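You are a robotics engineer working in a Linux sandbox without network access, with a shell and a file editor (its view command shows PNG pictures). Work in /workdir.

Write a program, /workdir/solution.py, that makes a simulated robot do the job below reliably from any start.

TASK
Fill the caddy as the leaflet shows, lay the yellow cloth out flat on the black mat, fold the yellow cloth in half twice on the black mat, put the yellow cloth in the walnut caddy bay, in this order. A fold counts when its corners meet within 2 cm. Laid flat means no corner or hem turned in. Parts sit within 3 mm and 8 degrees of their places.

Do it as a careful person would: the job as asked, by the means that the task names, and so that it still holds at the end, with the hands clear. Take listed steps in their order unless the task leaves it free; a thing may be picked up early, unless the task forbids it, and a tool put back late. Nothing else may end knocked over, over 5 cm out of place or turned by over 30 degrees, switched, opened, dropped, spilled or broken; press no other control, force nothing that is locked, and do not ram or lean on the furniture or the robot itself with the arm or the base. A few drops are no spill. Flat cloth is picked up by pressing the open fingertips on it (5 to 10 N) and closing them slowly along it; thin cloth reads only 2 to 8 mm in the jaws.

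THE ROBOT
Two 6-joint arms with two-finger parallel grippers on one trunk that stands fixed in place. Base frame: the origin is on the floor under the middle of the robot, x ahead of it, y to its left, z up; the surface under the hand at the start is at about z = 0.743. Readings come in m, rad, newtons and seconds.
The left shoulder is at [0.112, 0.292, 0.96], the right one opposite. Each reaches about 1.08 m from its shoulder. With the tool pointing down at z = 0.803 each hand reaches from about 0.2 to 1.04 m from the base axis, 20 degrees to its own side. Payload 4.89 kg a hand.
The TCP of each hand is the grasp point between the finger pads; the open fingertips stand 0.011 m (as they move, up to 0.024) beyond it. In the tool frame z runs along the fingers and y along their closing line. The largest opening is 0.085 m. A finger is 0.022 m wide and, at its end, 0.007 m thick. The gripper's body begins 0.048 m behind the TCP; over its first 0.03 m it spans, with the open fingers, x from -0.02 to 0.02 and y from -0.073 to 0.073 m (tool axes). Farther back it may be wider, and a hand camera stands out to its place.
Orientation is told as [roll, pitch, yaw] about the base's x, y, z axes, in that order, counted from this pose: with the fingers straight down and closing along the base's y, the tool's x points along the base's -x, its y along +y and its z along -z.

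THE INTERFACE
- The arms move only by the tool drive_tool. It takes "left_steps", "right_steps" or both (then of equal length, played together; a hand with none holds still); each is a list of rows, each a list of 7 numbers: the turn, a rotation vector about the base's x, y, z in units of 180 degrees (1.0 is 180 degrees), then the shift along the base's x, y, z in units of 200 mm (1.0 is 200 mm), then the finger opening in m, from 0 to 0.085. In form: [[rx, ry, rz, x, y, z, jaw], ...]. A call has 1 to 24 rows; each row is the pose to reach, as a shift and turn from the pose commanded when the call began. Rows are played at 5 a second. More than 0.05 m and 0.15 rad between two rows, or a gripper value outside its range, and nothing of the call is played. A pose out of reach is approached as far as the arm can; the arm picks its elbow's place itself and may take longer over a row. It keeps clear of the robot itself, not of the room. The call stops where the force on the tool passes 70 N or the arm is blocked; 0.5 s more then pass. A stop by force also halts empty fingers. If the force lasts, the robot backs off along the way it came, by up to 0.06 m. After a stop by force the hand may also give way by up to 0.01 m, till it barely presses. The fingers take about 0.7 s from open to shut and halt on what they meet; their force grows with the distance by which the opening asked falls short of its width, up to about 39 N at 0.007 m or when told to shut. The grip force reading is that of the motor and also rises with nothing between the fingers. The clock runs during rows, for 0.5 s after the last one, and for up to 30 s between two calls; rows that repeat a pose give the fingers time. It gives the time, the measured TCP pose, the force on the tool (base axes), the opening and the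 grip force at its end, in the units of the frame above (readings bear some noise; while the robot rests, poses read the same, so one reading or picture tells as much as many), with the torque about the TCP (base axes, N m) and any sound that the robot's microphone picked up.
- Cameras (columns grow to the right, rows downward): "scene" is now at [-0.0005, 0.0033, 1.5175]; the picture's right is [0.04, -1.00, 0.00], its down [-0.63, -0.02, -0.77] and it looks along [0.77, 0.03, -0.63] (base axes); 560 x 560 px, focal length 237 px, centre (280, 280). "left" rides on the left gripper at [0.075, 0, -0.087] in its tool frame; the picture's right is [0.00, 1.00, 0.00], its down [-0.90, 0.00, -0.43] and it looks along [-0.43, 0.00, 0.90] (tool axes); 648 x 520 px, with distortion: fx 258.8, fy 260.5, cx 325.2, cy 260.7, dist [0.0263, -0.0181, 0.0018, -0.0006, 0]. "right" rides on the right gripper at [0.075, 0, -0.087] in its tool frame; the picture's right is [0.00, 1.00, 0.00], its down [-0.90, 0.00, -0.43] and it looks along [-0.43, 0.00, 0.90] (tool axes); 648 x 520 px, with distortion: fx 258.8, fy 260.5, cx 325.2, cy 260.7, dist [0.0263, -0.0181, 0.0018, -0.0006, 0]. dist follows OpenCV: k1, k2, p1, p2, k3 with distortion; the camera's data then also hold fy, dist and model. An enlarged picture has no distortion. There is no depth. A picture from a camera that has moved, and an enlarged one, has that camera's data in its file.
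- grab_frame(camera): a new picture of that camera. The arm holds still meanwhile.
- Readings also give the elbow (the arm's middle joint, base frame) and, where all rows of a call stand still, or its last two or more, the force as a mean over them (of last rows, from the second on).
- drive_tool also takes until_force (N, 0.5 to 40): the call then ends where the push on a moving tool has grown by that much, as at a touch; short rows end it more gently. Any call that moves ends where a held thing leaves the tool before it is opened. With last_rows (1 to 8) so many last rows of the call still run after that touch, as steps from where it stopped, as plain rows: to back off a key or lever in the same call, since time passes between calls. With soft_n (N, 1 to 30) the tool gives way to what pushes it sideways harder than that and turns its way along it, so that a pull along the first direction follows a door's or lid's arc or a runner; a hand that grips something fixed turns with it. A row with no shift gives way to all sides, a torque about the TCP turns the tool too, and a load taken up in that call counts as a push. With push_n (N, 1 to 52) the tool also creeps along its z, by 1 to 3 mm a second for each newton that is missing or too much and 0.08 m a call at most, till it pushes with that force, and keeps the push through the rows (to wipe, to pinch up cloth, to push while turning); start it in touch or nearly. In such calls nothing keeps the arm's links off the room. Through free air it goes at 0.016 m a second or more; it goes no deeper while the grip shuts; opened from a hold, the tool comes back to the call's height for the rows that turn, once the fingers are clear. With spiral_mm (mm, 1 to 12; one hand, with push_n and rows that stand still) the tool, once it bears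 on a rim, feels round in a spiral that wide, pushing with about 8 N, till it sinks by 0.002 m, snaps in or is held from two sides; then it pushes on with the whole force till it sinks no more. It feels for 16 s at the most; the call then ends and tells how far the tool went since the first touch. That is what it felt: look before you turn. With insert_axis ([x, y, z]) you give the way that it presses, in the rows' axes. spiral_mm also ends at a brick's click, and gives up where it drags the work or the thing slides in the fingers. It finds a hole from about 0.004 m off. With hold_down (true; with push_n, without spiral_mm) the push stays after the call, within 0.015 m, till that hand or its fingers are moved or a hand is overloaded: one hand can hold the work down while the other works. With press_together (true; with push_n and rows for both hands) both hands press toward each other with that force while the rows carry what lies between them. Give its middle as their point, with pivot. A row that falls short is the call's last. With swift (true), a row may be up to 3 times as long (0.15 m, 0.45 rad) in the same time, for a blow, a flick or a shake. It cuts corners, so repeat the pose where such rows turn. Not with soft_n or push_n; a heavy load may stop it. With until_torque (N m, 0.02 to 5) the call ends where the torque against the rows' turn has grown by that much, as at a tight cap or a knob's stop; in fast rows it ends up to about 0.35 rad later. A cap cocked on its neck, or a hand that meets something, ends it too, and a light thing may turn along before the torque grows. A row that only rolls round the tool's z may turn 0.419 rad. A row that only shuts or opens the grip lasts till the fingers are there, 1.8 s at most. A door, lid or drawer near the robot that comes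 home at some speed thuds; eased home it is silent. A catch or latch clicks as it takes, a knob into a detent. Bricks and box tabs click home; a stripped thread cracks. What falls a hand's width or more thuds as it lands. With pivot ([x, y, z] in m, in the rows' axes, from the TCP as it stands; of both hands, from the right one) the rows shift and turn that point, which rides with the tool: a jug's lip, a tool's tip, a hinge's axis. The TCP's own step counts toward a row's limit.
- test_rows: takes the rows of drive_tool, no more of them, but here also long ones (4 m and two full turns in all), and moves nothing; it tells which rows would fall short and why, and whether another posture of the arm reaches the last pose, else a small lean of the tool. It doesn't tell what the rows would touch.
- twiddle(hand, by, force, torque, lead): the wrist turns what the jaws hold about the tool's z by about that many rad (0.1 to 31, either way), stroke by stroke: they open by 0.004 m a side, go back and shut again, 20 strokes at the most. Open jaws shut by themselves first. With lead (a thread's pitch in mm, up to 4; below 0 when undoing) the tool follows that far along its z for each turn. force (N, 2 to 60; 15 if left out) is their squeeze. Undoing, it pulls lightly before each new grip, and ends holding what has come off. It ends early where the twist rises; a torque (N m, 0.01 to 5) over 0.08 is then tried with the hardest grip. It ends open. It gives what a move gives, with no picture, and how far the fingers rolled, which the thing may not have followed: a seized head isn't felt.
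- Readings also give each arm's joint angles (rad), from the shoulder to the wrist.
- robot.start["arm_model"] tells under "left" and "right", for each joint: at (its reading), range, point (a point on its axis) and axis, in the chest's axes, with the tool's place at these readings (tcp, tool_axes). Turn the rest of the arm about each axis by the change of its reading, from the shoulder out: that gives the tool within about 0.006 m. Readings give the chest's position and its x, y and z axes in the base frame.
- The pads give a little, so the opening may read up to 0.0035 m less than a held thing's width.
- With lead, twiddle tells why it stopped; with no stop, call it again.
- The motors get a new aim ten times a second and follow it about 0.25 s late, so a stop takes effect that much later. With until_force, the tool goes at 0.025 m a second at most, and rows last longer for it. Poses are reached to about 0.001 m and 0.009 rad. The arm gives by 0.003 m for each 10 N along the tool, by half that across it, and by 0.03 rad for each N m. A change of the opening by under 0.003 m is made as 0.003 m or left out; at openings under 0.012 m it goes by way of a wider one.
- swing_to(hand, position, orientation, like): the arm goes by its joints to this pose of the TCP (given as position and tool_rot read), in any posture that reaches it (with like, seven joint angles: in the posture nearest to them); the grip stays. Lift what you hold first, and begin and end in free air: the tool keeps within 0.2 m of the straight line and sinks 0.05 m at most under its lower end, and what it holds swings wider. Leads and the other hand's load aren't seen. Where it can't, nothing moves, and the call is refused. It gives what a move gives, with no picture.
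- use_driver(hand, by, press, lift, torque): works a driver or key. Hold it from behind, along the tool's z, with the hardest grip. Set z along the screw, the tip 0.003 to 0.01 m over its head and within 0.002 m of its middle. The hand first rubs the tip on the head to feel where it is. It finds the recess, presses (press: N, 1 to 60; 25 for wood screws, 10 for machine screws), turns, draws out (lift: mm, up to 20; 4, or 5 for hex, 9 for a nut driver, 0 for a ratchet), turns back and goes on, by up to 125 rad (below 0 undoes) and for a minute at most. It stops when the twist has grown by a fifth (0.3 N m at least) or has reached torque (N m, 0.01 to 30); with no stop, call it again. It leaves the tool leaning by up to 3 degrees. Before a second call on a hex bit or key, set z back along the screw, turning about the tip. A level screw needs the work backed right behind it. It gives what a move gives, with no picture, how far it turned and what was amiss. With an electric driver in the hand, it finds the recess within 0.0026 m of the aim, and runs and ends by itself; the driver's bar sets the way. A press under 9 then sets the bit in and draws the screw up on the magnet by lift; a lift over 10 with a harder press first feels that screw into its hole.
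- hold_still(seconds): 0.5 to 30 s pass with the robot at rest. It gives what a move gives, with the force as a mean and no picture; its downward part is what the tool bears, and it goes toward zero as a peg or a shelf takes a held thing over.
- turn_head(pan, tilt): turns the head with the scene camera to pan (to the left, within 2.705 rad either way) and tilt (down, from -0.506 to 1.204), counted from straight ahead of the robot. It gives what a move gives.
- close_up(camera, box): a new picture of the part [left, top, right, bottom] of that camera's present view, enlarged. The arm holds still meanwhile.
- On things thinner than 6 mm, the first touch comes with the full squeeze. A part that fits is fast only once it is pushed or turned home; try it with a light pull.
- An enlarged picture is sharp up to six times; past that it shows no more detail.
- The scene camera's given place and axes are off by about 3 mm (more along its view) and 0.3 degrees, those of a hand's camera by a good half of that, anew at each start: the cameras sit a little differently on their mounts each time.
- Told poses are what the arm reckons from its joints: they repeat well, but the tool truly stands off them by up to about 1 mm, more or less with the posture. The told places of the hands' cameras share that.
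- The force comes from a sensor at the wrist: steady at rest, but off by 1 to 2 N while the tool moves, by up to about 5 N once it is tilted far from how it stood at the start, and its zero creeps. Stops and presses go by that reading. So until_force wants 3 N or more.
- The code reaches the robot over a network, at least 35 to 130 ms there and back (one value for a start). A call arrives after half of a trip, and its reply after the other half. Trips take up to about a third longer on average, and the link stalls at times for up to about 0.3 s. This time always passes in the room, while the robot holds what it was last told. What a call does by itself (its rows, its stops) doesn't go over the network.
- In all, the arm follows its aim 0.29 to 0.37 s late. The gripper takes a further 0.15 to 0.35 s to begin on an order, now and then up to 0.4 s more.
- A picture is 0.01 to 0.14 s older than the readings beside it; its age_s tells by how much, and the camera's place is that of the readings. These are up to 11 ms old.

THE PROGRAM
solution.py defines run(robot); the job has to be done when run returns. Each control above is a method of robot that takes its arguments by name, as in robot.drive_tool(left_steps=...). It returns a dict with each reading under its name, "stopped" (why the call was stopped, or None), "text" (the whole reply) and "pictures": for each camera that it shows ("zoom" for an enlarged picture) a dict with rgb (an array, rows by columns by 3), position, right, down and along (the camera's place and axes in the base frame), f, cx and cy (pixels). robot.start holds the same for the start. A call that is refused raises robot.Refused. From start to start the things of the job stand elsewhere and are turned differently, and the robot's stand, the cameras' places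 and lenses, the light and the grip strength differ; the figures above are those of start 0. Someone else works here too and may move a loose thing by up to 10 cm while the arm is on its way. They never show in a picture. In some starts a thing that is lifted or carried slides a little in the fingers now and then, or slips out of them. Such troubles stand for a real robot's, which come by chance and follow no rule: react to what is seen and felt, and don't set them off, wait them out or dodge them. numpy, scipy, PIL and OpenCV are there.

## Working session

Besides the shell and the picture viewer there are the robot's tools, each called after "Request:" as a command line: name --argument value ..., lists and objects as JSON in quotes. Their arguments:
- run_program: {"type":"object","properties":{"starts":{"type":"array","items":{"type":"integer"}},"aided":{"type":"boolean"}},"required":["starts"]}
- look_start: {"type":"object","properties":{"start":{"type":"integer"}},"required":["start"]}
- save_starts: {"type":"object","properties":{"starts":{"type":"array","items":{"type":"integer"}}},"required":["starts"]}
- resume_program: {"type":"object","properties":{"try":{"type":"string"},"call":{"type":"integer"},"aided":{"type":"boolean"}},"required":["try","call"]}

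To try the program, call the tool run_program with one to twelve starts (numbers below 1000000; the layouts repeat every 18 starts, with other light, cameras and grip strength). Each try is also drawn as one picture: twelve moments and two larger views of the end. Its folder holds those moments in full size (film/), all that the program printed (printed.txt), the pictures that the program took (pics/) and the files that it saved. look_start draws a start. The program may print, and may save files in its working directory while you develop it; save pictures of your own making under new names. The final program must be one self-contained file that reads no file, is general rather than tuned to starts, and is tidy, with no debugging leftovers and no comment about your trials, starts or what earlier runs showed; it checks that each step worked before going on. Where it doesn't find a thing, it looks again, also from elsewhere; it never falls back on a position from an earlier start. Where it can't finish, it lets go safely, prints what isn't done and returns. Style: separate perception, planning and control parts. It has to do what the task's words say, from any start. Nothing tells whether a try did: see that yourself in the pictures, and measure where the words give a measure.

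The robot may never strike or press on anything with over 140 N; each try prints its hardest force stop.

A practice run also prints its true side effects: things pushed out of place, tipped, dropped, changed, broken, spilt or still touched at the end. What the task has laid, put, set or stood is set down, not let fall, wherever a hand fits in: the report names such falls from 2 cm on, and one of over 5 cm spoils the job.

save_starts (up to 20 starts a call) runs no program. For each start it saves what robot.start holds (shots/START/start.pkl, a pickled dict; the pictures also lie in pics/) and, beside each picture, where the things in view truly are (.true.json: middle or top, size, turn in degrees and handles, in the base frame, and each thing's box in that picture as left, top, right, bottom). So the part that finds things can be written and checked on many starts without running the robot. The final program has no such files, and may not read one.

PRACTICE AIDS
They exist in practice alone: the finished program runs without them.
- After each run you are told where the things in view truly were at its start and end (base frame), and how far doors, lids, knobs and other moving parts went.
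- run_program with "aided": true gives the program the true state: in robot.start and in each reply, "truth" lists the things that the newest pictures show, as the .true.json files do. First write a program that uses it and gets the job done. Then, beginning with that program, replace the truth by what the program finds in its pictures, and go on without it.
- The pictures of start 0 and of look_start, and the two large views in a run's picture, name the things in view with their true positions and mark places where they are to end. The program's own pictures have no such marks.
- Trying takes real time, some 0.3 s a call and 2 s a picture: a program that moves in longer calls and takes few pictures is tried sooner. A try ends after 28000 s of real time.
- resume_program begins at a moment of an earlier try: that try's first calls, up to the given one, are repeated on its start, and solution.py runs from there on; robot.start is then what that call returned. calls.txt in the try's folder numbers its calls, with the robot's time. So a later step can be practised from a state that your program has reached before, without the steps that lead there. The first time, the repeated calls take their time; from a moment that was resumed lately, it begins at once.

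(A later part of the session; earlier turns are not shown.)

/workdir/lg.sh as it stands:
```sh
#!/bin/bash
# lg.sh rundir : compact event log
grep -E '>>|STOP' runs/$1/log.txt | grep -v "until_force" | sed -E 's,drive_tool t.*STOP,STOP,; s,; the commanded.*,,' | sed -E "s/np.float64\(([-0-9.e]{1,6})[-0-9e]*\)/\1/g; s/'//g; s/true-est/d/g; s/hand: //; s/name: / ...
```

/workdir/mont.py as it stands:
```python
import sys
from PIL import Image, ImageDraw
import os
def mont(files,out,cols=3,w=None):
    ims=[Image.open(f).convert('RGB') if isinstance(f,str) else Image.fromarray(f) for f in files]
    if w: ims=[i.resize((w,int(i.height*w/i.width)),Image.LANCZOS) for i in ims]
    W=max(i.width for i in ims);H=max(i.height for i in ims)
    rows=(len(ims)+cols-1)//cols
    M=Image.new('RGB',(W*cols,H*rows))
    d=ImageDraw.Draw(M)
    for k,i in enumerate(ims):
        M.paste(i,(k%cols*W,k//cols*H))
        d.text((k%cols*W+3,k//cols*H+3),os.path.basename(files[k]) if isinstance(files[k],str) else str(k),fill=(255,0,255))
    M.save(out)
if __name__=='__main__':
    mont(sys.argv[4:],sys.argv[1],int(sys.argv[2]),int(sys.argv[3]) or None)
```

Request:
run_program --starts '[8,10,17,13,2,9]' --aided true

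```text
start 8: the program ran to its end; ended at 369 s after 163 calls; force stops 0; side effects: none; picture: runs/063_start8/film.png
truly, at the start (base frame, m): table oil bottle middle [0.582, 0.193, 0.784], turned -130.0 degrees; wood soap bottle middle [0.822, 0.211, 0.78], turned -160.0 degrees; touch up pen middle [0.672, 0.354, 0.792], turned -78.0 degrees; cork block middle [0.798, 0.331, 0.763], turned -123.0 degrees; wax tin middle [0.746, 0.197, 0.758], turned -132.0 degrees; wax applicator middle [0.789, 0.426, 0.765], turned -138.0 degrees; filler stick middle [0.712, 0.256, 0.766], turned -99.0 degrees; filler stick middle [0.671, 0.19, 0.766], turned 4.0 degrees; filler stick middle [0.579, 0.269, 0.766], turned 42.0 degrees; yellow cloth middle [0.397, 0.36, 0.76], its own corners [[0.347, 0.349, 0.741], [0.418, 0.287, 0.741], [0.34, 0.303, 0.752], [0.419, 0.488, 0.741]], 24% lying open; black mat top [0.512, -0.035, 0.743], turned -90.0 degrees; walnut caddy bay top [0.451, -0.355, 0.746], turned -90.0 degrees; pen holder middle [0.607, 0.341, 0.752], turned -78.0 degrees; leaflet middle [0.828, -0.119, 0.873], turned -97.0 degrees; walnut caddy middle [0.507, -0.355, 0.757], turned -90.0 degrees
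truly, at the end (base frame, m): table oil bottle middle [0.615, 0.237, 0.757], turned 125.0 degrees; wood soap bottle middle [0.822, 0.211, 0.78], turned -160.0 degrees; touch up pen middle [0.672, 0.354, 0.792], turned -78.0 degrees; cork block middle [0.798, 0.331, 0.763], turned -123.0 degrees; wax tin middle [0.746, 0.197, 0.758], turned -132.0 degrees; wax applicator middle [0.789, 0.426, 0.765], turned -138.0 degrees; filler stick middle [0.712, 0.256, 0.766], turned -99.0 degrees; filler stick middle [0.671, 0.19, 0.766], turned 4.0 degrees; filler stick middle [0.579, 0.269, 0.766], turned 42.0 degrees; yellow cloth middle [0.552, -0.004, 0.744], its own corners [[0.62, -0.153, 0.747], [0.62, 0.145, 0.744], [0.617, 0.142, 0.747], [0.62, -0.153, 0.748]], 51% lying open; black mat top [0.512, -0.035, 0.743], turned -90.0 degrees; walnut caddy bay top [0.451, -0.355, 0.746], turned -90.0 degrees; walnut caddy middle [0.507, -0.355, 0.757], turned -90.0 degrees; pen holder middle [0.607, 0.341, 0.752], turned -78.0 degrees; leaflet middle [0.828, -0.119, 0.873], turned -97.0 degrees
folded False 369.0

start 10: the program ran to its end; ended at 522 s after 223 calls; force stops 0; side effects: none; picture: runs/063_start10/film.png
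truly, at the start (base frame, m): table oil bottle middle [0.912, 0.28, 0.784], turned 135.0 degrees; wood soap bottle middle [0.763, 0.271, 0.78], turned 10.0 degrees; touch up pen middle [0.955, 0.461, 0.792], turned -86.0 degrees; cork block middle [1.027, 0.347, 0.763], turned -23.0 degrees; wax tin middle [0.856, 0.537, 0.758], turned -50.0 degrees; wax applicator middle [0.977, 0.277, 0.765], turned 71.0 degrees; filler stick middle [0.917, 0.395, 0.766], turned 99.0 degrees; filler stick middle [0.835, 0.266, 0.766], turned -53.0 degrees; filler stick middle [0.974, 0.343, 0.766], turned -14.0 degrees; yellow cloth middle [0.684, 0.351, 0.761], its own corners [[0.639, 0.356, 0.741], [0.679, 0.261, 0.741], [0.624, 0.318, 0.77], [0.728, 0.459, 0.741]], 22% lying open; black mat top [0.812, 0.015, 0.743], turned -90.0 degrees; walnut caddy bay top [0.751, -0.305, 0.746], turned -90.0 degrees
truly, at the end (base frame, m): table oil bottle middle [0.912, 0.28, 0.784], turned 135.0 degrees; wood soap bottle middle [0.763, 0.271, 0.78], turned 10.0 degrees; touch up pen middle [0.955, 0.461, 0.792], turned -86.0 degrees; cork block middle [1.027, 0.347, 0.763], turned -23.0 degrees; wax tin middle [0.856, 0.537, 0.758], turned -50.0 degrees; wax applicator middle [0.977, 0.277, 0.765], turned 71.0 degrees; filler stick middle [0.917, 0.395, 0.766], turned 99.0 degrees; filler stick middle [0.835, 0.266, 0.766], turned -53.0 degrees; filler stick middle [0.974, 0.343, 0.766], turned -14.0 degrees; yellow cloth middle [0.716, 0.03, 0.745], its own corners [[0.783, 0.175, 0.75], [0.782, -0.112, 0.75], [0.784, -0.121, 0.744], [0.782, 0.178, 0.744]], 50% lying open; black mat top [0.812, 0.015, 0.743], turned -90.0 degrees; walnut caddy bay top [0.751, -0.305, 0.746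], turned -90.0 degrees; walnut caddy middle [0.807, -0.305, 0.757], turned -90.0 degrees; pen holder middle [0.889, 0.457, 0.752], turned -86.0 degrees
folded False 521.9

start 17: the program ran to its end; ended at 561 s after 243 calls; force stops 1, the hardest at 70 N; side effects: none; picture: runs/063_start17/film.png
truly, at the start (base frame, m): table oil bottle middle [0.605, 0.205, 0.784], turned -38.0 degrees; wood soap bottle middle [0.772, 0.394, 0.78], turned 43.0 degrees; touch up pen middle [0.651, 0.402, 0.792], turned -89.0 degrees; cork block middle [0.62, 0.289, 0.763], turned -120.0 degrees; wax tin middle [0.851, 0.322, 0.758], turned 60.0 degrees; wax applicator middle [0.722, 0.228, 0.765], turned -35.0 degrees; filler stick middle [0.666, 0.322, 0.766], turned 165.0 degrees; filler stick middle [0.758, 0.331, 0.766], turned 180.0 degrees; filler stick middle [0.455, 0.19, 0.766], turned -102.0 degrees; yellow cloth middle [0.385, 0.294, 0.763], its own corners [[0.335, 0.298, 0.741], [0.379, 0.196, 0.741], [0.327, 0.242, 0.749], [0.446, 0.359, 0.741]], 21% lying open; black mat top [0.512, -0.035, 0.743], turned -90.0 degrees; walnut caddy bay top [0.451, -0.355, 0.746], turned -90.0 degrees; pen holder middle [0.585, 0.4, 0.752], turned -89.0 degrees; leaflet middle [0.834, -0.127, 0.873], turned -97.0 degrees; walnut caddy middle [0.507, -0.355, 0.757], turned -90.0 degrees
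truly, at the end (base frame, m): table oil bottle middle [0.605, 0.205, 0.784], turned -38.0 degrees; wood soap bottle middle [0.772, 0.394, 0.78], turned 43.0 degrees; touch up pen middle [0.651, 0.402, 0.792], turned -89.0 degrees; cork block middle [0.62, 0.289, 0.763], turned -120.0 degrees; wax tin middle [0.851, 0.322, 0.758], turned 60.0 degrees; wax applicator middle [0.722, 0.228, 0.765], turned -35.0 degrees; filler stick middle [0.666, 0.322, 0.766], turned 165.0 degrees; filler stick middle [0.758, 0.331, 0.766], turned 180.0 degrees; filler stick middle [0.455, 0.19, 0.766], turned -102.0 degrees; yellow cloth middle [0.496, -0.038, 0.746], its own corners [[0.62, -0.183, 0.745], [0.629, 0.11, 0.744], [0.353, 0.109, 0.744], [0.353, -0.181, 0.75]], 89% lying open; black mat top [0.512, -0.035, 0.743], turned -90.0 degrees; walnut caddy bay top [0.451, -0.355, 0.746], turned -90.0 degrees; leaflet middle [0.834, -0.127, 0.873], turned -97.0 degrees; walnut caddy middle [0.507, -0.355, 0.757], turned -90.0 degrees; pen holder middle [0.585, 0.4, 0.752], turned -89.0 degrees
the cloth could not be laid flat

start 13: the program ran to its end; ended at 422 s after 185 calls; force stops 1, the hardest at 70 N; side effects: none; picture: runs/063_start13/film.png
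truly, at the start (base frame, m): table oil bottle middle [0.806, 0.398, 0.784], turned 175.0 degrees; wood soap bottle middle [0.733, 0.57, 0.78], turned -69.0 degrees; touch up pen middle [0.813, 0.485, 0.792], turned -90.0 degrees; cork block middle [0.884, 0.395, 0.763], turned 134.0 degrees; wax tin middle [0.637, 0.567, 0.758], turned 62.0 degrees; wax applicator middle [0.817, 0.301, 0.765], turned -113.0 degrees; filler stick middle [0.645, 0.339, 0.766], turned -9.0 degrees; filler stick middle [0.615, 0.393, 0.766], turned 82.0 degrees; filler stick middle [0.858, 0.456, 0.766], turned -36.0 degrees; yellow cloth middle [0.528, 0.392, 0.763], its own corners [[0.489, 0.405, 0.742], [0.516, 0.274, 0.741], [0.461, 0.384, 0.749], [0.609, 0.49, 0.741]], 21% lying open; black mat top [0.662, 0.065, 0.743], turned -90.0 degrees; walnut caddy bay top [0.601, -0.255, 0.746], turned -90.0 degrees; walnut caddy middle [0.657, -0.255, 0.757], turned -90.0 degrees; pen holder middle [0.747, 0.485, 0.752], turned -90.0 degrees
truly, at the end (base frame, m): table oil bottle middle [0.806, 0.398, 0.784], turned 175.0 degrees; wood soap bottle middle [0.733, 0.57, 0.78], turned -69.0 degrees; touch up pen middle [0.813, 0.485, 0.792], turned -90.0 degrees; cork block middle [0.884, 0.395, 0.763], turned 134.0 degrees; wax tin middle [0.637, 0.567, 0.758], turned 62.0 degrees; wax applicator middle [0.817, 0.301, 0.765], turned -113.0 degrees; filler stick middle [0.645, 0.339, 0.766], turned -9.0 degrees; filler stick middle [0.615, 0.393, 0.766], turned 82.0 degrees; filler stick middle [0.858, 0.456, 0.766], turned -36.0 degrees; yellow cloth middle [0.607, 0.093, 0.746], its own corners [[0.672, -0.059, 0.751], [0.674, -0.053, 0.749], [0.673, 0.244, 0.752], [0.676,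 0.237, 0.744]], 50% lying open; black mat top [0.662, 0.065, 0.743], turned -90.0 degrees; walnut caddy bay top [0.601, -0.255, 0.746], turned -90.0 degrees; walnut caddy middle [0.657, -0.255, 0.757], turned -90.0 degrees; pen holder middle [0.747, 0.485, 0.752], turned -90.0 degrees
folded False 421.6

start 2: the program ran to its end; ended at 521 s after 216 calls; force stops 0; side effects: none; picture: runs/063_start2/film.png
truly, at the start (base frame, m): table oil bottle middle [0.676, 0.273, 0.784], turned 155.0 degrees; wood soap bottle middle [0.822, 0.381, 0.78], turned -14.0 degrees; touch up pen middle [0.861, 0.437, 0.792], turned -92.0 degrees; cork block middle [0.758, 0.248, 0.763], turned -162.0 degrees; wax tin middle [0.691, 0.51, 0.758], turned -178.0 degrees; wax applicator middle [0.926, 0.227, 0.765], turned 72.0 degrees; filler stick middle [0.941, 0.3, 0.766], turned -3.0 degrees; filler stick middle [0.666, 0.214, 0.766], turned 40.0 degrees; filler stick middle [0.682, 0.325, 0.766], turned 131.0 degrees; yellow cloth middle [0.586, 0.376, 0.764], its own corners [[0.539, 0.382, 0.741], [0.599, 0.285, 0.741], [0.562, 0.324, 0.795], [0.564, 0.504, 0.741]], 22% lying open; black mat top [0.712, 0.015, 0.743], turned -90.0 degrees; walnut caddy bay top [0.651, -0.305, 0.746], turned -90.0 degrees; walnut caddy middle [0.707, -0.305, 0.757], turned -90.0 degrees; pen holder middle [0.795, 0.44, 0.752], turned -92.0 degrees
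truly, at the end (base frame, m): table oil bottle middle [0.676, 0.273, 0.784], turned 155.0 degrees; wood soap bottle middle [0.822, 0.381, 0.78], turned -14.0 degrees; touch up pen middle [0.861, 0.437, 0.792], turned -92.0 degrees; cork block middle [0.758, 0.248, 0.763], turned -162.0 degrees; wax tin middle [0.691, 0.51, 0.758], turned -178.0 degrees; wax applicator middle [0.926, 0.227, 0.765], turned 72.0 degrees; filler stick middle [0.941, 0.3, 0.766], turned -3.0 degrees; filler stick middle [0.666, 0.214, 0.766], turned 40.0 degrees; filler stick middle [0.682, 0.325, 0.766], turned 131.0 degrees; yellow cloth middle [0.704, 0.018, 0.745], its own corners [[0.578, -0.15, 0.744], [0.539, 0.146, 0.749], [0.833, 0.178, 0.744], [0.871, -0.106, 0.749]], 99% lying open; black mat top [0.712, 0.015, 0.743], turned -90.0 degrees; walnut caddy bay top [0.651, -0.305, 0.746], turned -90.0 degrees; leaflet middle [1.053, -0.066, 0.873], turned -88.0 degrees; walnut caddy middle [0.707, -0.305, 0.757], turned -90.0 degrees; pen holder middle [0.795, 0.44, 0.752], turned -92.0 degrees
the cloth could not be laid flat

start 9: the program ran to its end; ended at 544 s after 225 calls; force stops 1, the hardest at 70 N; side effects: none; picture: runs/063_start9/film.png
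truly, at the start (base frame, m): table oil bottle middle [0.969, 0.293, 0.784], turned 84.0 degrees; wood soap bottle middle [0.787, 0.509, 0.78], turned 154.0 degrees; touch up pen middle [1.017, 0.445, 0.792], turned -85.0 degrees; cork block middle [1.065, 0.285, 0.763], turned 70.0 degrees; wax tin middle [0.834, 0.245, 0.758], turned -10.0 degrees; wax applicator middle [0.86, 0.351, 0.765], turned 169.0 degrees; filler stick middle [0.902, 0.287, 0.766], turned -119.0 degrees; filler stick middle [0.772, 0.278, 0.766], turned -164.0 degrees; yellow cloth middle [0.683, 0.343, 0.76], its own corners [[0.629, 0.346, 0.741], [0.673, 0.242, 0.741], [0.626, 0.295, 0.759], [0.711, 0.46, 0.741]], 22% lying open; black mat top [0.812, 0.015, 0.743], turned -90.0 degrees; walnut caddy bay top [0.751, -0.305, 0.746], turned -90.0 degrees; pen holder middle [0.951, 0.439, 0.752], turned -85.0 degrees
truly, at the end (base frame, m): table oil bottle middle [0.969, 0.293, 0.784], turned 84.0 degrees; wood soap bottle middle [0.787, 0.509, 0.78], turned 154.0 degrees; touch up pen middle [1.017, 0.445, 0.792], turned -85.0 degrees; cork block middle [1.065, 0.285, 0.763], turned 70.0 degrees; wax tin middle [0.834, 0.245, 0.758], turned -10.0 degrees; wax applicator middle [0.86, 0.351, 0.765], turned 169.0 degrees; filler stick middle [0.916, 0.251, 0.766], turned -59.0 degrees; filler stick middle [0.902, 0.287, 0.766], turned -119.0 degrees; filler stick middle [0.772, 0.278, 0.766], turned -164.0 degrees; yellow cloth middle [0.78, 0.041, 0.747], its own corners [[0.657, 0.164, 0.744], [0.916, 0.19, 0.744], [0.926, -0.093, 0.751], [0.653, -0.104, 0.752]], 87% lying open; black mat top [0.812, 0.015, 0.743], turned -90.0 degrees; pen holder middle [0.951, 0.439, 0.752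], turned -85.0 degrees; leaflet middle [1.159, 0.005, 0.873], turned -97.0 degrees
the cloth could not be laid flat
```

```bash
cd /workdir; for r in $(ls runs | tail -6); do echo == $r; ./lg.sh $r 150 | grep -v '^pinch' ; done
```

```text
== 063_start10
calibrated {shares: array([0.78, 0.99, 0.9 , 0.87, 0.83, 0.97, 0.03, 0.89, 1. , 1. , 1. , 1. , 0.98, 0.97])}
bench {mat: array([0.8101, 0.0167, 0. ]), caddy: array([ 0.8068, -0.3056, 0. ]), leaflet: array([1.1661, 0.0547, 0. ]), yaw: -2.0}
0 kite 0.19 [] {cost: None} @ 27
1 kite 0.33 [] {cost: None} @ 41
#45 drive_tool t=95.5 {} | right n=2 [0.7959, 0.0038, 0.7951] [-0.002, 0.0, 2.033] w=0.0 g=19.3 F=[0.6, -0.3, -0.4] STOP stopped in row 2 (right hand)
2 kite 0.33 [] {cost: None} @ 51
3 pair 0.48 [] {cost: 8.7} @ 68
stretched {span: 0.217, w: [0.0029, 0.0021], way: -1}
4 pair 0.76 [] {cost: 12.2} @ 86
stretched {span: 0.232, w: [0.0021, 0.0021], way: 1}
5 stroke 0.81 [] {gaps: [49, 73, 73, 23]} @ 104
6 stroke 0.93 [] {gaps: [4, 39, 39, 9]} @ 113
7 hem 0.91 [] {cost: 4.3} @ 122
#127 drive_tool t=297.4 {} | left n=2 [0.674, -0.0484, 0.7934] [0.002, 0.002, -0.162] w=0.0 g=13.7 F=[0.4, -0.2, -1.1] | right n=2 [0.9269, -0.0887, 0
8 pair 0.7 [] {cost: 9.4} @ 135
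stretched {span: 0.223, w: [0.0021, 0.0036], way: -1}
9 stroke 0.75 [] {gaps: [78, 14, 59, 78]} @ 153
10 stroke 0.95 [] {gaps: [37, 10, 3, 37]} @ 162
11 pair 0.89 [] {cost: 7.6} @ 171
stretched {span: 0.258, w: [0.0021, 0.0021], way: -1}
12 stroke 0.81 [] {gaps: [59, 7, 53, 59]} @ 190
13 stroke 1.0 [] {gaps: [5, 5, 14, 14]} @ 199
14 flat 1.02 [] {gaps: [4, 4, 3, 4]} @ 208
frame {at: array([-0.158 , 0.0149]), yaw: 0.0}
corner {at: array([136., 145.]), true: [[131.0, 143.0], [130.0, 146.0]]} @ 220
corner {at: array([ 140., -152.]), true: [[130.0, -144.0], [132.0, -153.0]]} @ 221
== 063_start13
calibrated {shares: array([1. , 1. , 0.99, 0.99, 0.96, 1. , 0.96, 1. , 1. , 1. , 1. , 1. , 0.98, 1. ])}
bench {mat: array([0.6616, 0.065 , 0. ]), caddy: array([ 0.6568, -0.2551, 0. ]), leaflet: array([ 0.9896, -0.013 , 0. ]), yaw: -10.0}
0 kite 0.16 [] {cost: None} @ 27
1 kite 0.27 [] {cost: None} @ 43
2 pair 0.32 [] {cost: 13.0} @ 60
stretched {span: 0.222, w: [0.0019, 0.0027], way: -1}
3 pair 0.52 [] {cost: 9.8} @ 78
stretched {span: 0.241, w: [0.0019, 0.0019], way: 1}
4 pair 0.78 [] {cost: 9.0} @ 96
stretched {span: 0.258, w: [0.0019, 0.0024], way: -1}
5 stroke 0.78 [] {gaps: [62, 6, 58, 73]} @ 114
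6 stroke 0.96 [] {gaps: [35, 7, 5, 35]} @ 123
7 hem 0.96 [] {cost: 2.3} @ 128
stretched {span: 0.263, w: [0.0019, 0.0019], way: 1}
8 stroke 0.82 [] {gaps: [55, 57, 57, 11]} @ 143
#146 drive_tool t=333.3 {push_n: 7} | left n=16 [0.7786, 0.2022, 0.7654] [-0.007, -0.003, -1.546] w=0.0 g=16.9 F=[-1.6, -0.5, 3.4] | right n=16 [0.780
9 stroke 0.87 [] {gaps: [22, 46, 42, 11]} @ 152
10 stroke 1.01 [] {gaps: [11, 9, 4, 11]} @ 161
11 flat 1.02 [] {gaps: [5, 3, 4, 4]} @ 170
frame {at: array([-0.12 , 0.025]), yaw: -0.0}
corner {at: array([150., 151.]), true: [[131.0, 154.0], [134.0, 147.0]]} @ 182
corner {at: array([ 138., -146.]), true: [[130.0, -148.0], [132.0, -143.0]]} @ 183
== 063_start17
calibrated {shares: array([1. , 1. , 1. , 1. , 1. , 1. , 0.99, 0.99, 1. , 1. , 1. , 1. , 0.99, 0.89])}
bench {mat: array([ 0.5117, -0.0354, 0. ]), caddy: array([ 0.5078, -0.3559, 0. ]), leaflet: array([ 0.8397, -0.1254, 0. ]), yaw: -6.000}
0 kite 0.16 [] {cost: None} @ 27
1 kite 0.31 [] {cost: None} @ 42
2 kite 0.3 [] {cost: None} @ 48
3 pair 0.38 [] {cost: 6.0} @ 62
stretched {span: 0.3, w: [0.0019, 0.0019], way: -1}
4 pair 0.46 [] {cost: 8.8} @ 79
stretched {span: 0.196, w: [0.0019, 0.0019], way: 1}
5 pair 0.54 [] {cost: 10.7} @ 98
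stretched {span: 0.231, w: [0.0019, 0.0019], way: -1}
6 pair 0.73 [] {cost: 7.7} @ 116
stretched {span: 0.266, w: [0.0019, 0.0019], way: 1}
7 pair 0.81 [] {cost: 11.3} @ 134
stretched {span: 0.216, w: [0.0019, 0.0015], way: 1}
8 stroke 0.78 [] {gaps: [50, 61, 50, 21]} @ 153
9 stroke 0.84 [] {gaps: [31, 41, 16, 22]} @ 162
10 pair 0.82 [] {cost: 9.8} @ 171
stretched {span: 0.267, w: [0.0019, 0.0019], way: -1}
11 stroke 0.77 [] {gaps: [61, 12, 55, 61]} @ 189
12 stroke 0.94 [] {gaps: [9, 9, 6, 26]} @ 198
13 pair 0.94 [] {cost: 5.5} @ 207
stretched {span: 0.269, w: [0.0019, 0.0019], way: 1}
14 stroke 0.81 [] {gaps: [55, 57, 57, 8]} @ 227
15 stroke 0.85 [] {gaps: [35, 43, 38, 7]} @ 238
#242 drive_tool t=559.8 {push_n: 7} | left n=13 [0.6356, 0.0979, 0.7669] [-0.005, 0.005, -1.541] w=0.0 g=26.1 F=[-0.8, 1.3, 2.4] | right n=13 [0.6382,
== 063_start2
calibrated {shares: array([1. , 1. , 1. , 1. , 1. , 1. , 0.96, 1. , 1. , 1. , 1. , 1. , 1. , 0.98])}
bench {mat: array([0.712 , 0.0151, 0. ]), caddy: array([ 0.7074, -0.3049, 0. ]), leaflet: array([ 1.056 , -0.0629, 0. ]), yaw: 2.0}
0 kite 0.19 [] {cost: None} @ 27
1 kite 0.25 [] {cost: None} @ 41
2 kite 0.42 [] {cost: None} @ 54
3 pair 0.4 [] {cost: 9.3} @ 71
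stretched {span: 0.263, w: [0.0019, 0.0019], way: 1}
4 pair 0.58 [] {cost: 11.1} @ 89
stretched {span: 0.246, w: [0.0019, 0.0019], way: -1}
5 stroke 0.83 [] {gaps: [59, 4, 45, 59]} @ 107
6 hem 0.83 [] {cost: 2.8} @ 116
stretched {span: 0.264, w: [0.0019, 0.0019], way: 1}
7 stroke 0.76 [] {gaps: [55, 80, 80, 8]} @ 131
8 stroke 0.95 [] {gaps: [7, 27, 9, 7]} @ 140
9 stroke 0.97 [] {gaps: [7, 18, 9, 6]} @ 149
10 hem 0.94 [] {cost: 6.4} @ 158
stretched {span: 0.25, w: [0.0025, 0.0019], way: -1}
11 stroke 0.79 [] {gaps: [39, 9, 74, 74]} @ 174
12 stroke 0.97 [] {gaps: [14, 10, 6, 16]} @ 183
13 hem 0.98 [] {cost: 4.3} @ 192
#196 drive_tool t=476.4 {} | left n=2 [0.7916, 0.1614, 0.7945] [-0.003, -0.007, -1.448] w=0.0019 g=8.9 F=[0.6, 0.2, 0.0] | right n=2 [0.8225, -0.0909,
14 stroke 0.89 [] {gaps: [20, 20, 37, 37]} @ 203
15 stroke 1.02 [] {gaps: [8, 5, 5, 2]} @ 212
== 063_start8
calibrated {shares: array([1. , 1. , 1. , 1. , 0.98, 1. , 1. , 1. , 0.98, 1. , 1. , 1. , 1. , 0.97])}
bench {mat: array([ 0.5118, -0.0359, 0. ]), caddy: array([ 0.5075, -0.3563, 0. ]), leaflet: array([ 0.8318, -0.1179, 0. ]), yaw: -6.000}
0 kite 0.21 [] {cost: None} @ 27
#31 drive_tool t=58.6 {} | left n=2 [0.4086, 0.4596, 0.7951] [-0.002, -0.002, -0.299] w=0.0 g=12.7 F=[0.5, -0.5, -0.3] STOP stopped in row 2 (left han
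1 kite 0.23 [] {cost: None} @ 38
2 pair 0.32 [] {cost: 3.6} @ 54
stretched {span: 0.242, w: [0.0015, 0.0015], way: -1}
3 kite 0.35 [] {cost: None} @ 72
4 kite 0.38 [] {cost: None} @ 86
5 pair 0.38 [] {cost: 8.1} @ 99
stretched {span: 0.375, w: [0.0019, 0.0019], way: 1}
6 pair 0.5 [] {cost: 4.9} @ 120
stretched {span: 0.263, w: [0.0019, 0.0019], way: -1}
7 stroke 0.82 [] {gaps: [62, 7, 36, 62]} @ 138
8 flat 1.0 [] {gaps: [4, 8, 3, 9]} @ 147
frame {at: array([-0.025, 0.028]), yaw: 0.0}
corner {at: array([134., 151.]), true: [[133.0, 153.0], [130.0, 150.0]]} @ 160
corner {at: array([ 145., -143.]), true: [[133.0, -145.0], [133.0, -145.0]]} @ 161
== 063_start9
calibrated {shares: array([0.99, 1. , 0.96, 0.96, 0.92, 0.98, 0.65, 1. , 1. , 1. , 1. , 0.96, 0.98, 0.94])}
bench {mat: array([0.8117, 0.0158, 0. ]), caddy: array([ 0.8065, -0.3055, 0. ]), leaflet: array([1.1637, 0.0018, 0. ]), yaw: -6.000}
0 kite 0.15 [] {cost: None} @ 27
1 kite 0.21 [] {cost: None} @ 42
2 kite 0.28 [] {cost: None} @ 55
3 kite 0.24 [] {cost: None} @ 72
4 kite 0.36 [] {cost: None} @ 85
5 pair 0.39 [] {cost: 6.6} @ 98
stretched {span: 0.282, w: [0.002, 0.002], way: 1}
6 stroke 0.68 [] {gaps: [116, 116, 69, 19]} @ 116
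#119 drive_tool t=275.7 {push_n: 7} | left n=22 [0.7219, -0.0277, 0.7684] [0.007, 0.005, -1.981] w=0.0 g=20.4 F=[0.1, -0.6, 1.0] | right n=22 [0.9951,
7 stroke 0.73 [] {gaps: [71, 75, 63, 20]} @ 125
8 hem 0.82 [] {cost: 4.7} @ 134
stretched {span: 0.274, w: [0.002, 0.0024], way: -1}
9 stroke 0.73 [] {gaps: [60, 17, 69, 71]} @ 152
10 stroke 0.85 [] {gaps: [21, 6, 54, 54]} @ 161
11 hem 0.84 [] {cost: 2.8} @ 170
stretched {span: 0.257, w: [0.0024, 0.0024], way: 1}
12 stroke 0.8 [] {gaps: [76, 76, 64, 11]} @ 185
13 pair 0.79 [] {cost: 10.5} @ 194
stretched {span: 0.199, w: [0.002, 0.002], way: -1}
14 stroke 0.79 [] {gaps: [64, 8, 57, 64]} @ 212
15 stroke 0.89 [] {gaps: [14, 8, 38, 38]} @ 221
```

```bash
cd /workdir && python3 mont.py pics/m.png 6 300 $(ls runs/063_start2/v0{04,05,06,07,08,09,10,11,12,13,14,15}.png runs/063_start9/v0{04,05,06,07,08,09,10,11,12,13,14,15}.png)
```

```text
(no output)
```

View /workdir/pics/m.png

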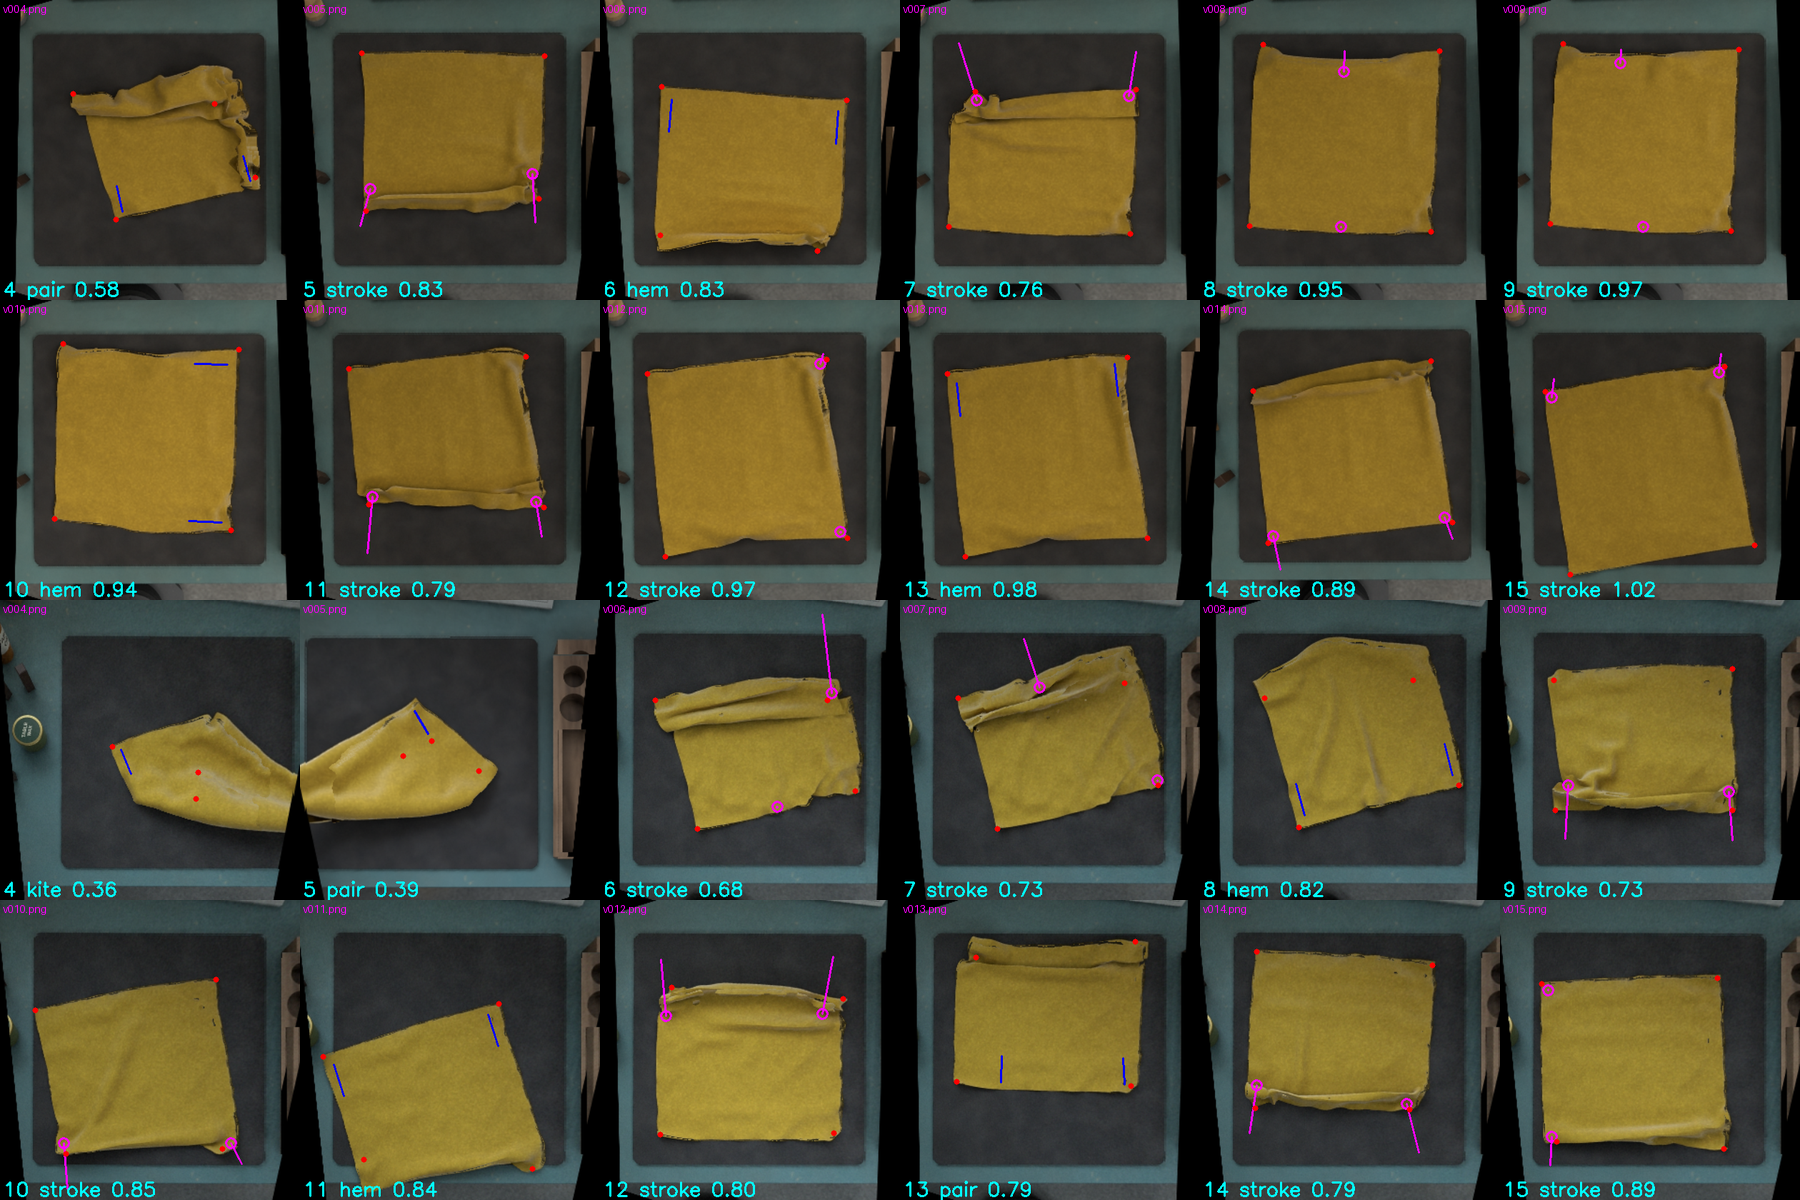

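```bash
cd /workdir && grep -h -B1 "push_n.*STOP" runs/063_start{13,17,9}/log.txt | cut -c1-420; python3 mont.py pics/m.png 6 300 $(ls runs/063_start17/v0{04,05,06,07,08,09,10,11,12,13,14,15}.png runs/063_start10/v0{03,04,05,06,07,08,09,10,11,12,13,14}.png)
```

```text
#145 drive_tool real 1.5 t=330.5 {} | left n=2 [0.7434, 0.2017, 0.7721] [0.0, -0.007, -1.548] w=0.0 g=17.0 F=[0.4, -0.1, 0.4] | right n=2 [0.7481, -0.0409, 0.7728] [0.0, 0.002, 1.44] w=0.0 g=16.1 F=[-0.3, -0.8, 1.2]
#146 drive_tool real 6.1 t=333.3 {'push_n': 7} | left n=16 [0.7786, 0.2022, 0.7654] [-0.007, -0.003, -1.546] w=0.0 g=16.9 F=[-1.6, -0.5, 3.4] | right n=16 [0.7803, -0.0438, 0.7683] [0.004, 0.0, 1.441] w=0.0 g=15.8 F=[-0.4, -0.9, 1.9] STOP stopped in row 12 (left hand): the force on the tool passed its limit at 70 N (the reading EXTRA {'stops so far': '1, the hardest at 70 N', 'stopped in row 12 (left hand)': 'the for
--
#241 drive_tool real 1.2 t=556.9 {} | left n=2 [0.5994, 0.0961, 0.7702] [0.003, 0.007, -1.541] w=0.0 g=26.0 F=[-0.1, 0.4, 0.2] | right n=2 [0.6044, -0.1747, 0.7704] [0.001, 0.004, -1.695] w=0.0 g=25.7 F=[0.9, -0.1, 0.8]
#242 drive_tool real 6.2 t=559.8 {'push_n': 7} | left n=13 [0.6356, 0.0979, 0.7669] [-0.005, 0.005, -1.541] w=0.0 g=26.1 F=[-0.8, 1.3, 2.4] | right n=13 [0.6382, -0.1789, 0.7674] [-0.002, 0.0, -1.695] w=0.0 g=25.0 F=[1.8, 0.3, 2.0] STOP stopped in row 12 (left hand): the force on the tool passed its limit at 70 N (the reading EXTRA {'stops so far': '1, the hardest at 70 N', 'stopped in row 12 (left hand)': 'the force
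--
#118 drive_tool real 1.7 t=271.3 {} | left n=2 [0.7218, -0.0278, 0.7731] [0.002, 0.005, -1.981] w=0.0 g=20.1 F=[0.1, -0.5, 0.2] | right n=2 [0.8932, -0.118, 0.7734] [0.002, -0.447, 0.115] w=0.0 g=20.2 F=[-0.7, -0.3, 0.2]
#119 drive_tool real 11.5 t=275.7 {'push_n': 7} | left n=22 [0.7219, -0.0277, 0.7684] [0.007, 0.005, -1.981] w=0.0 g=20.4 F=[0.1, -0.6, 1.0] | right n=22 [0.9951, -0.106, 0.7686] [0.002, -0.445, 0.115] w=0.0 g=19.6 F=[-3.4, -0.9, 2.2] STOP stopped in row 20 (right hand): the force on the tool passed its limit at 70 N (the readin EXTRA {'stops so far': '1, the hardest at 70 N', 'stopped in row 20 (right hand)': 'the f
```

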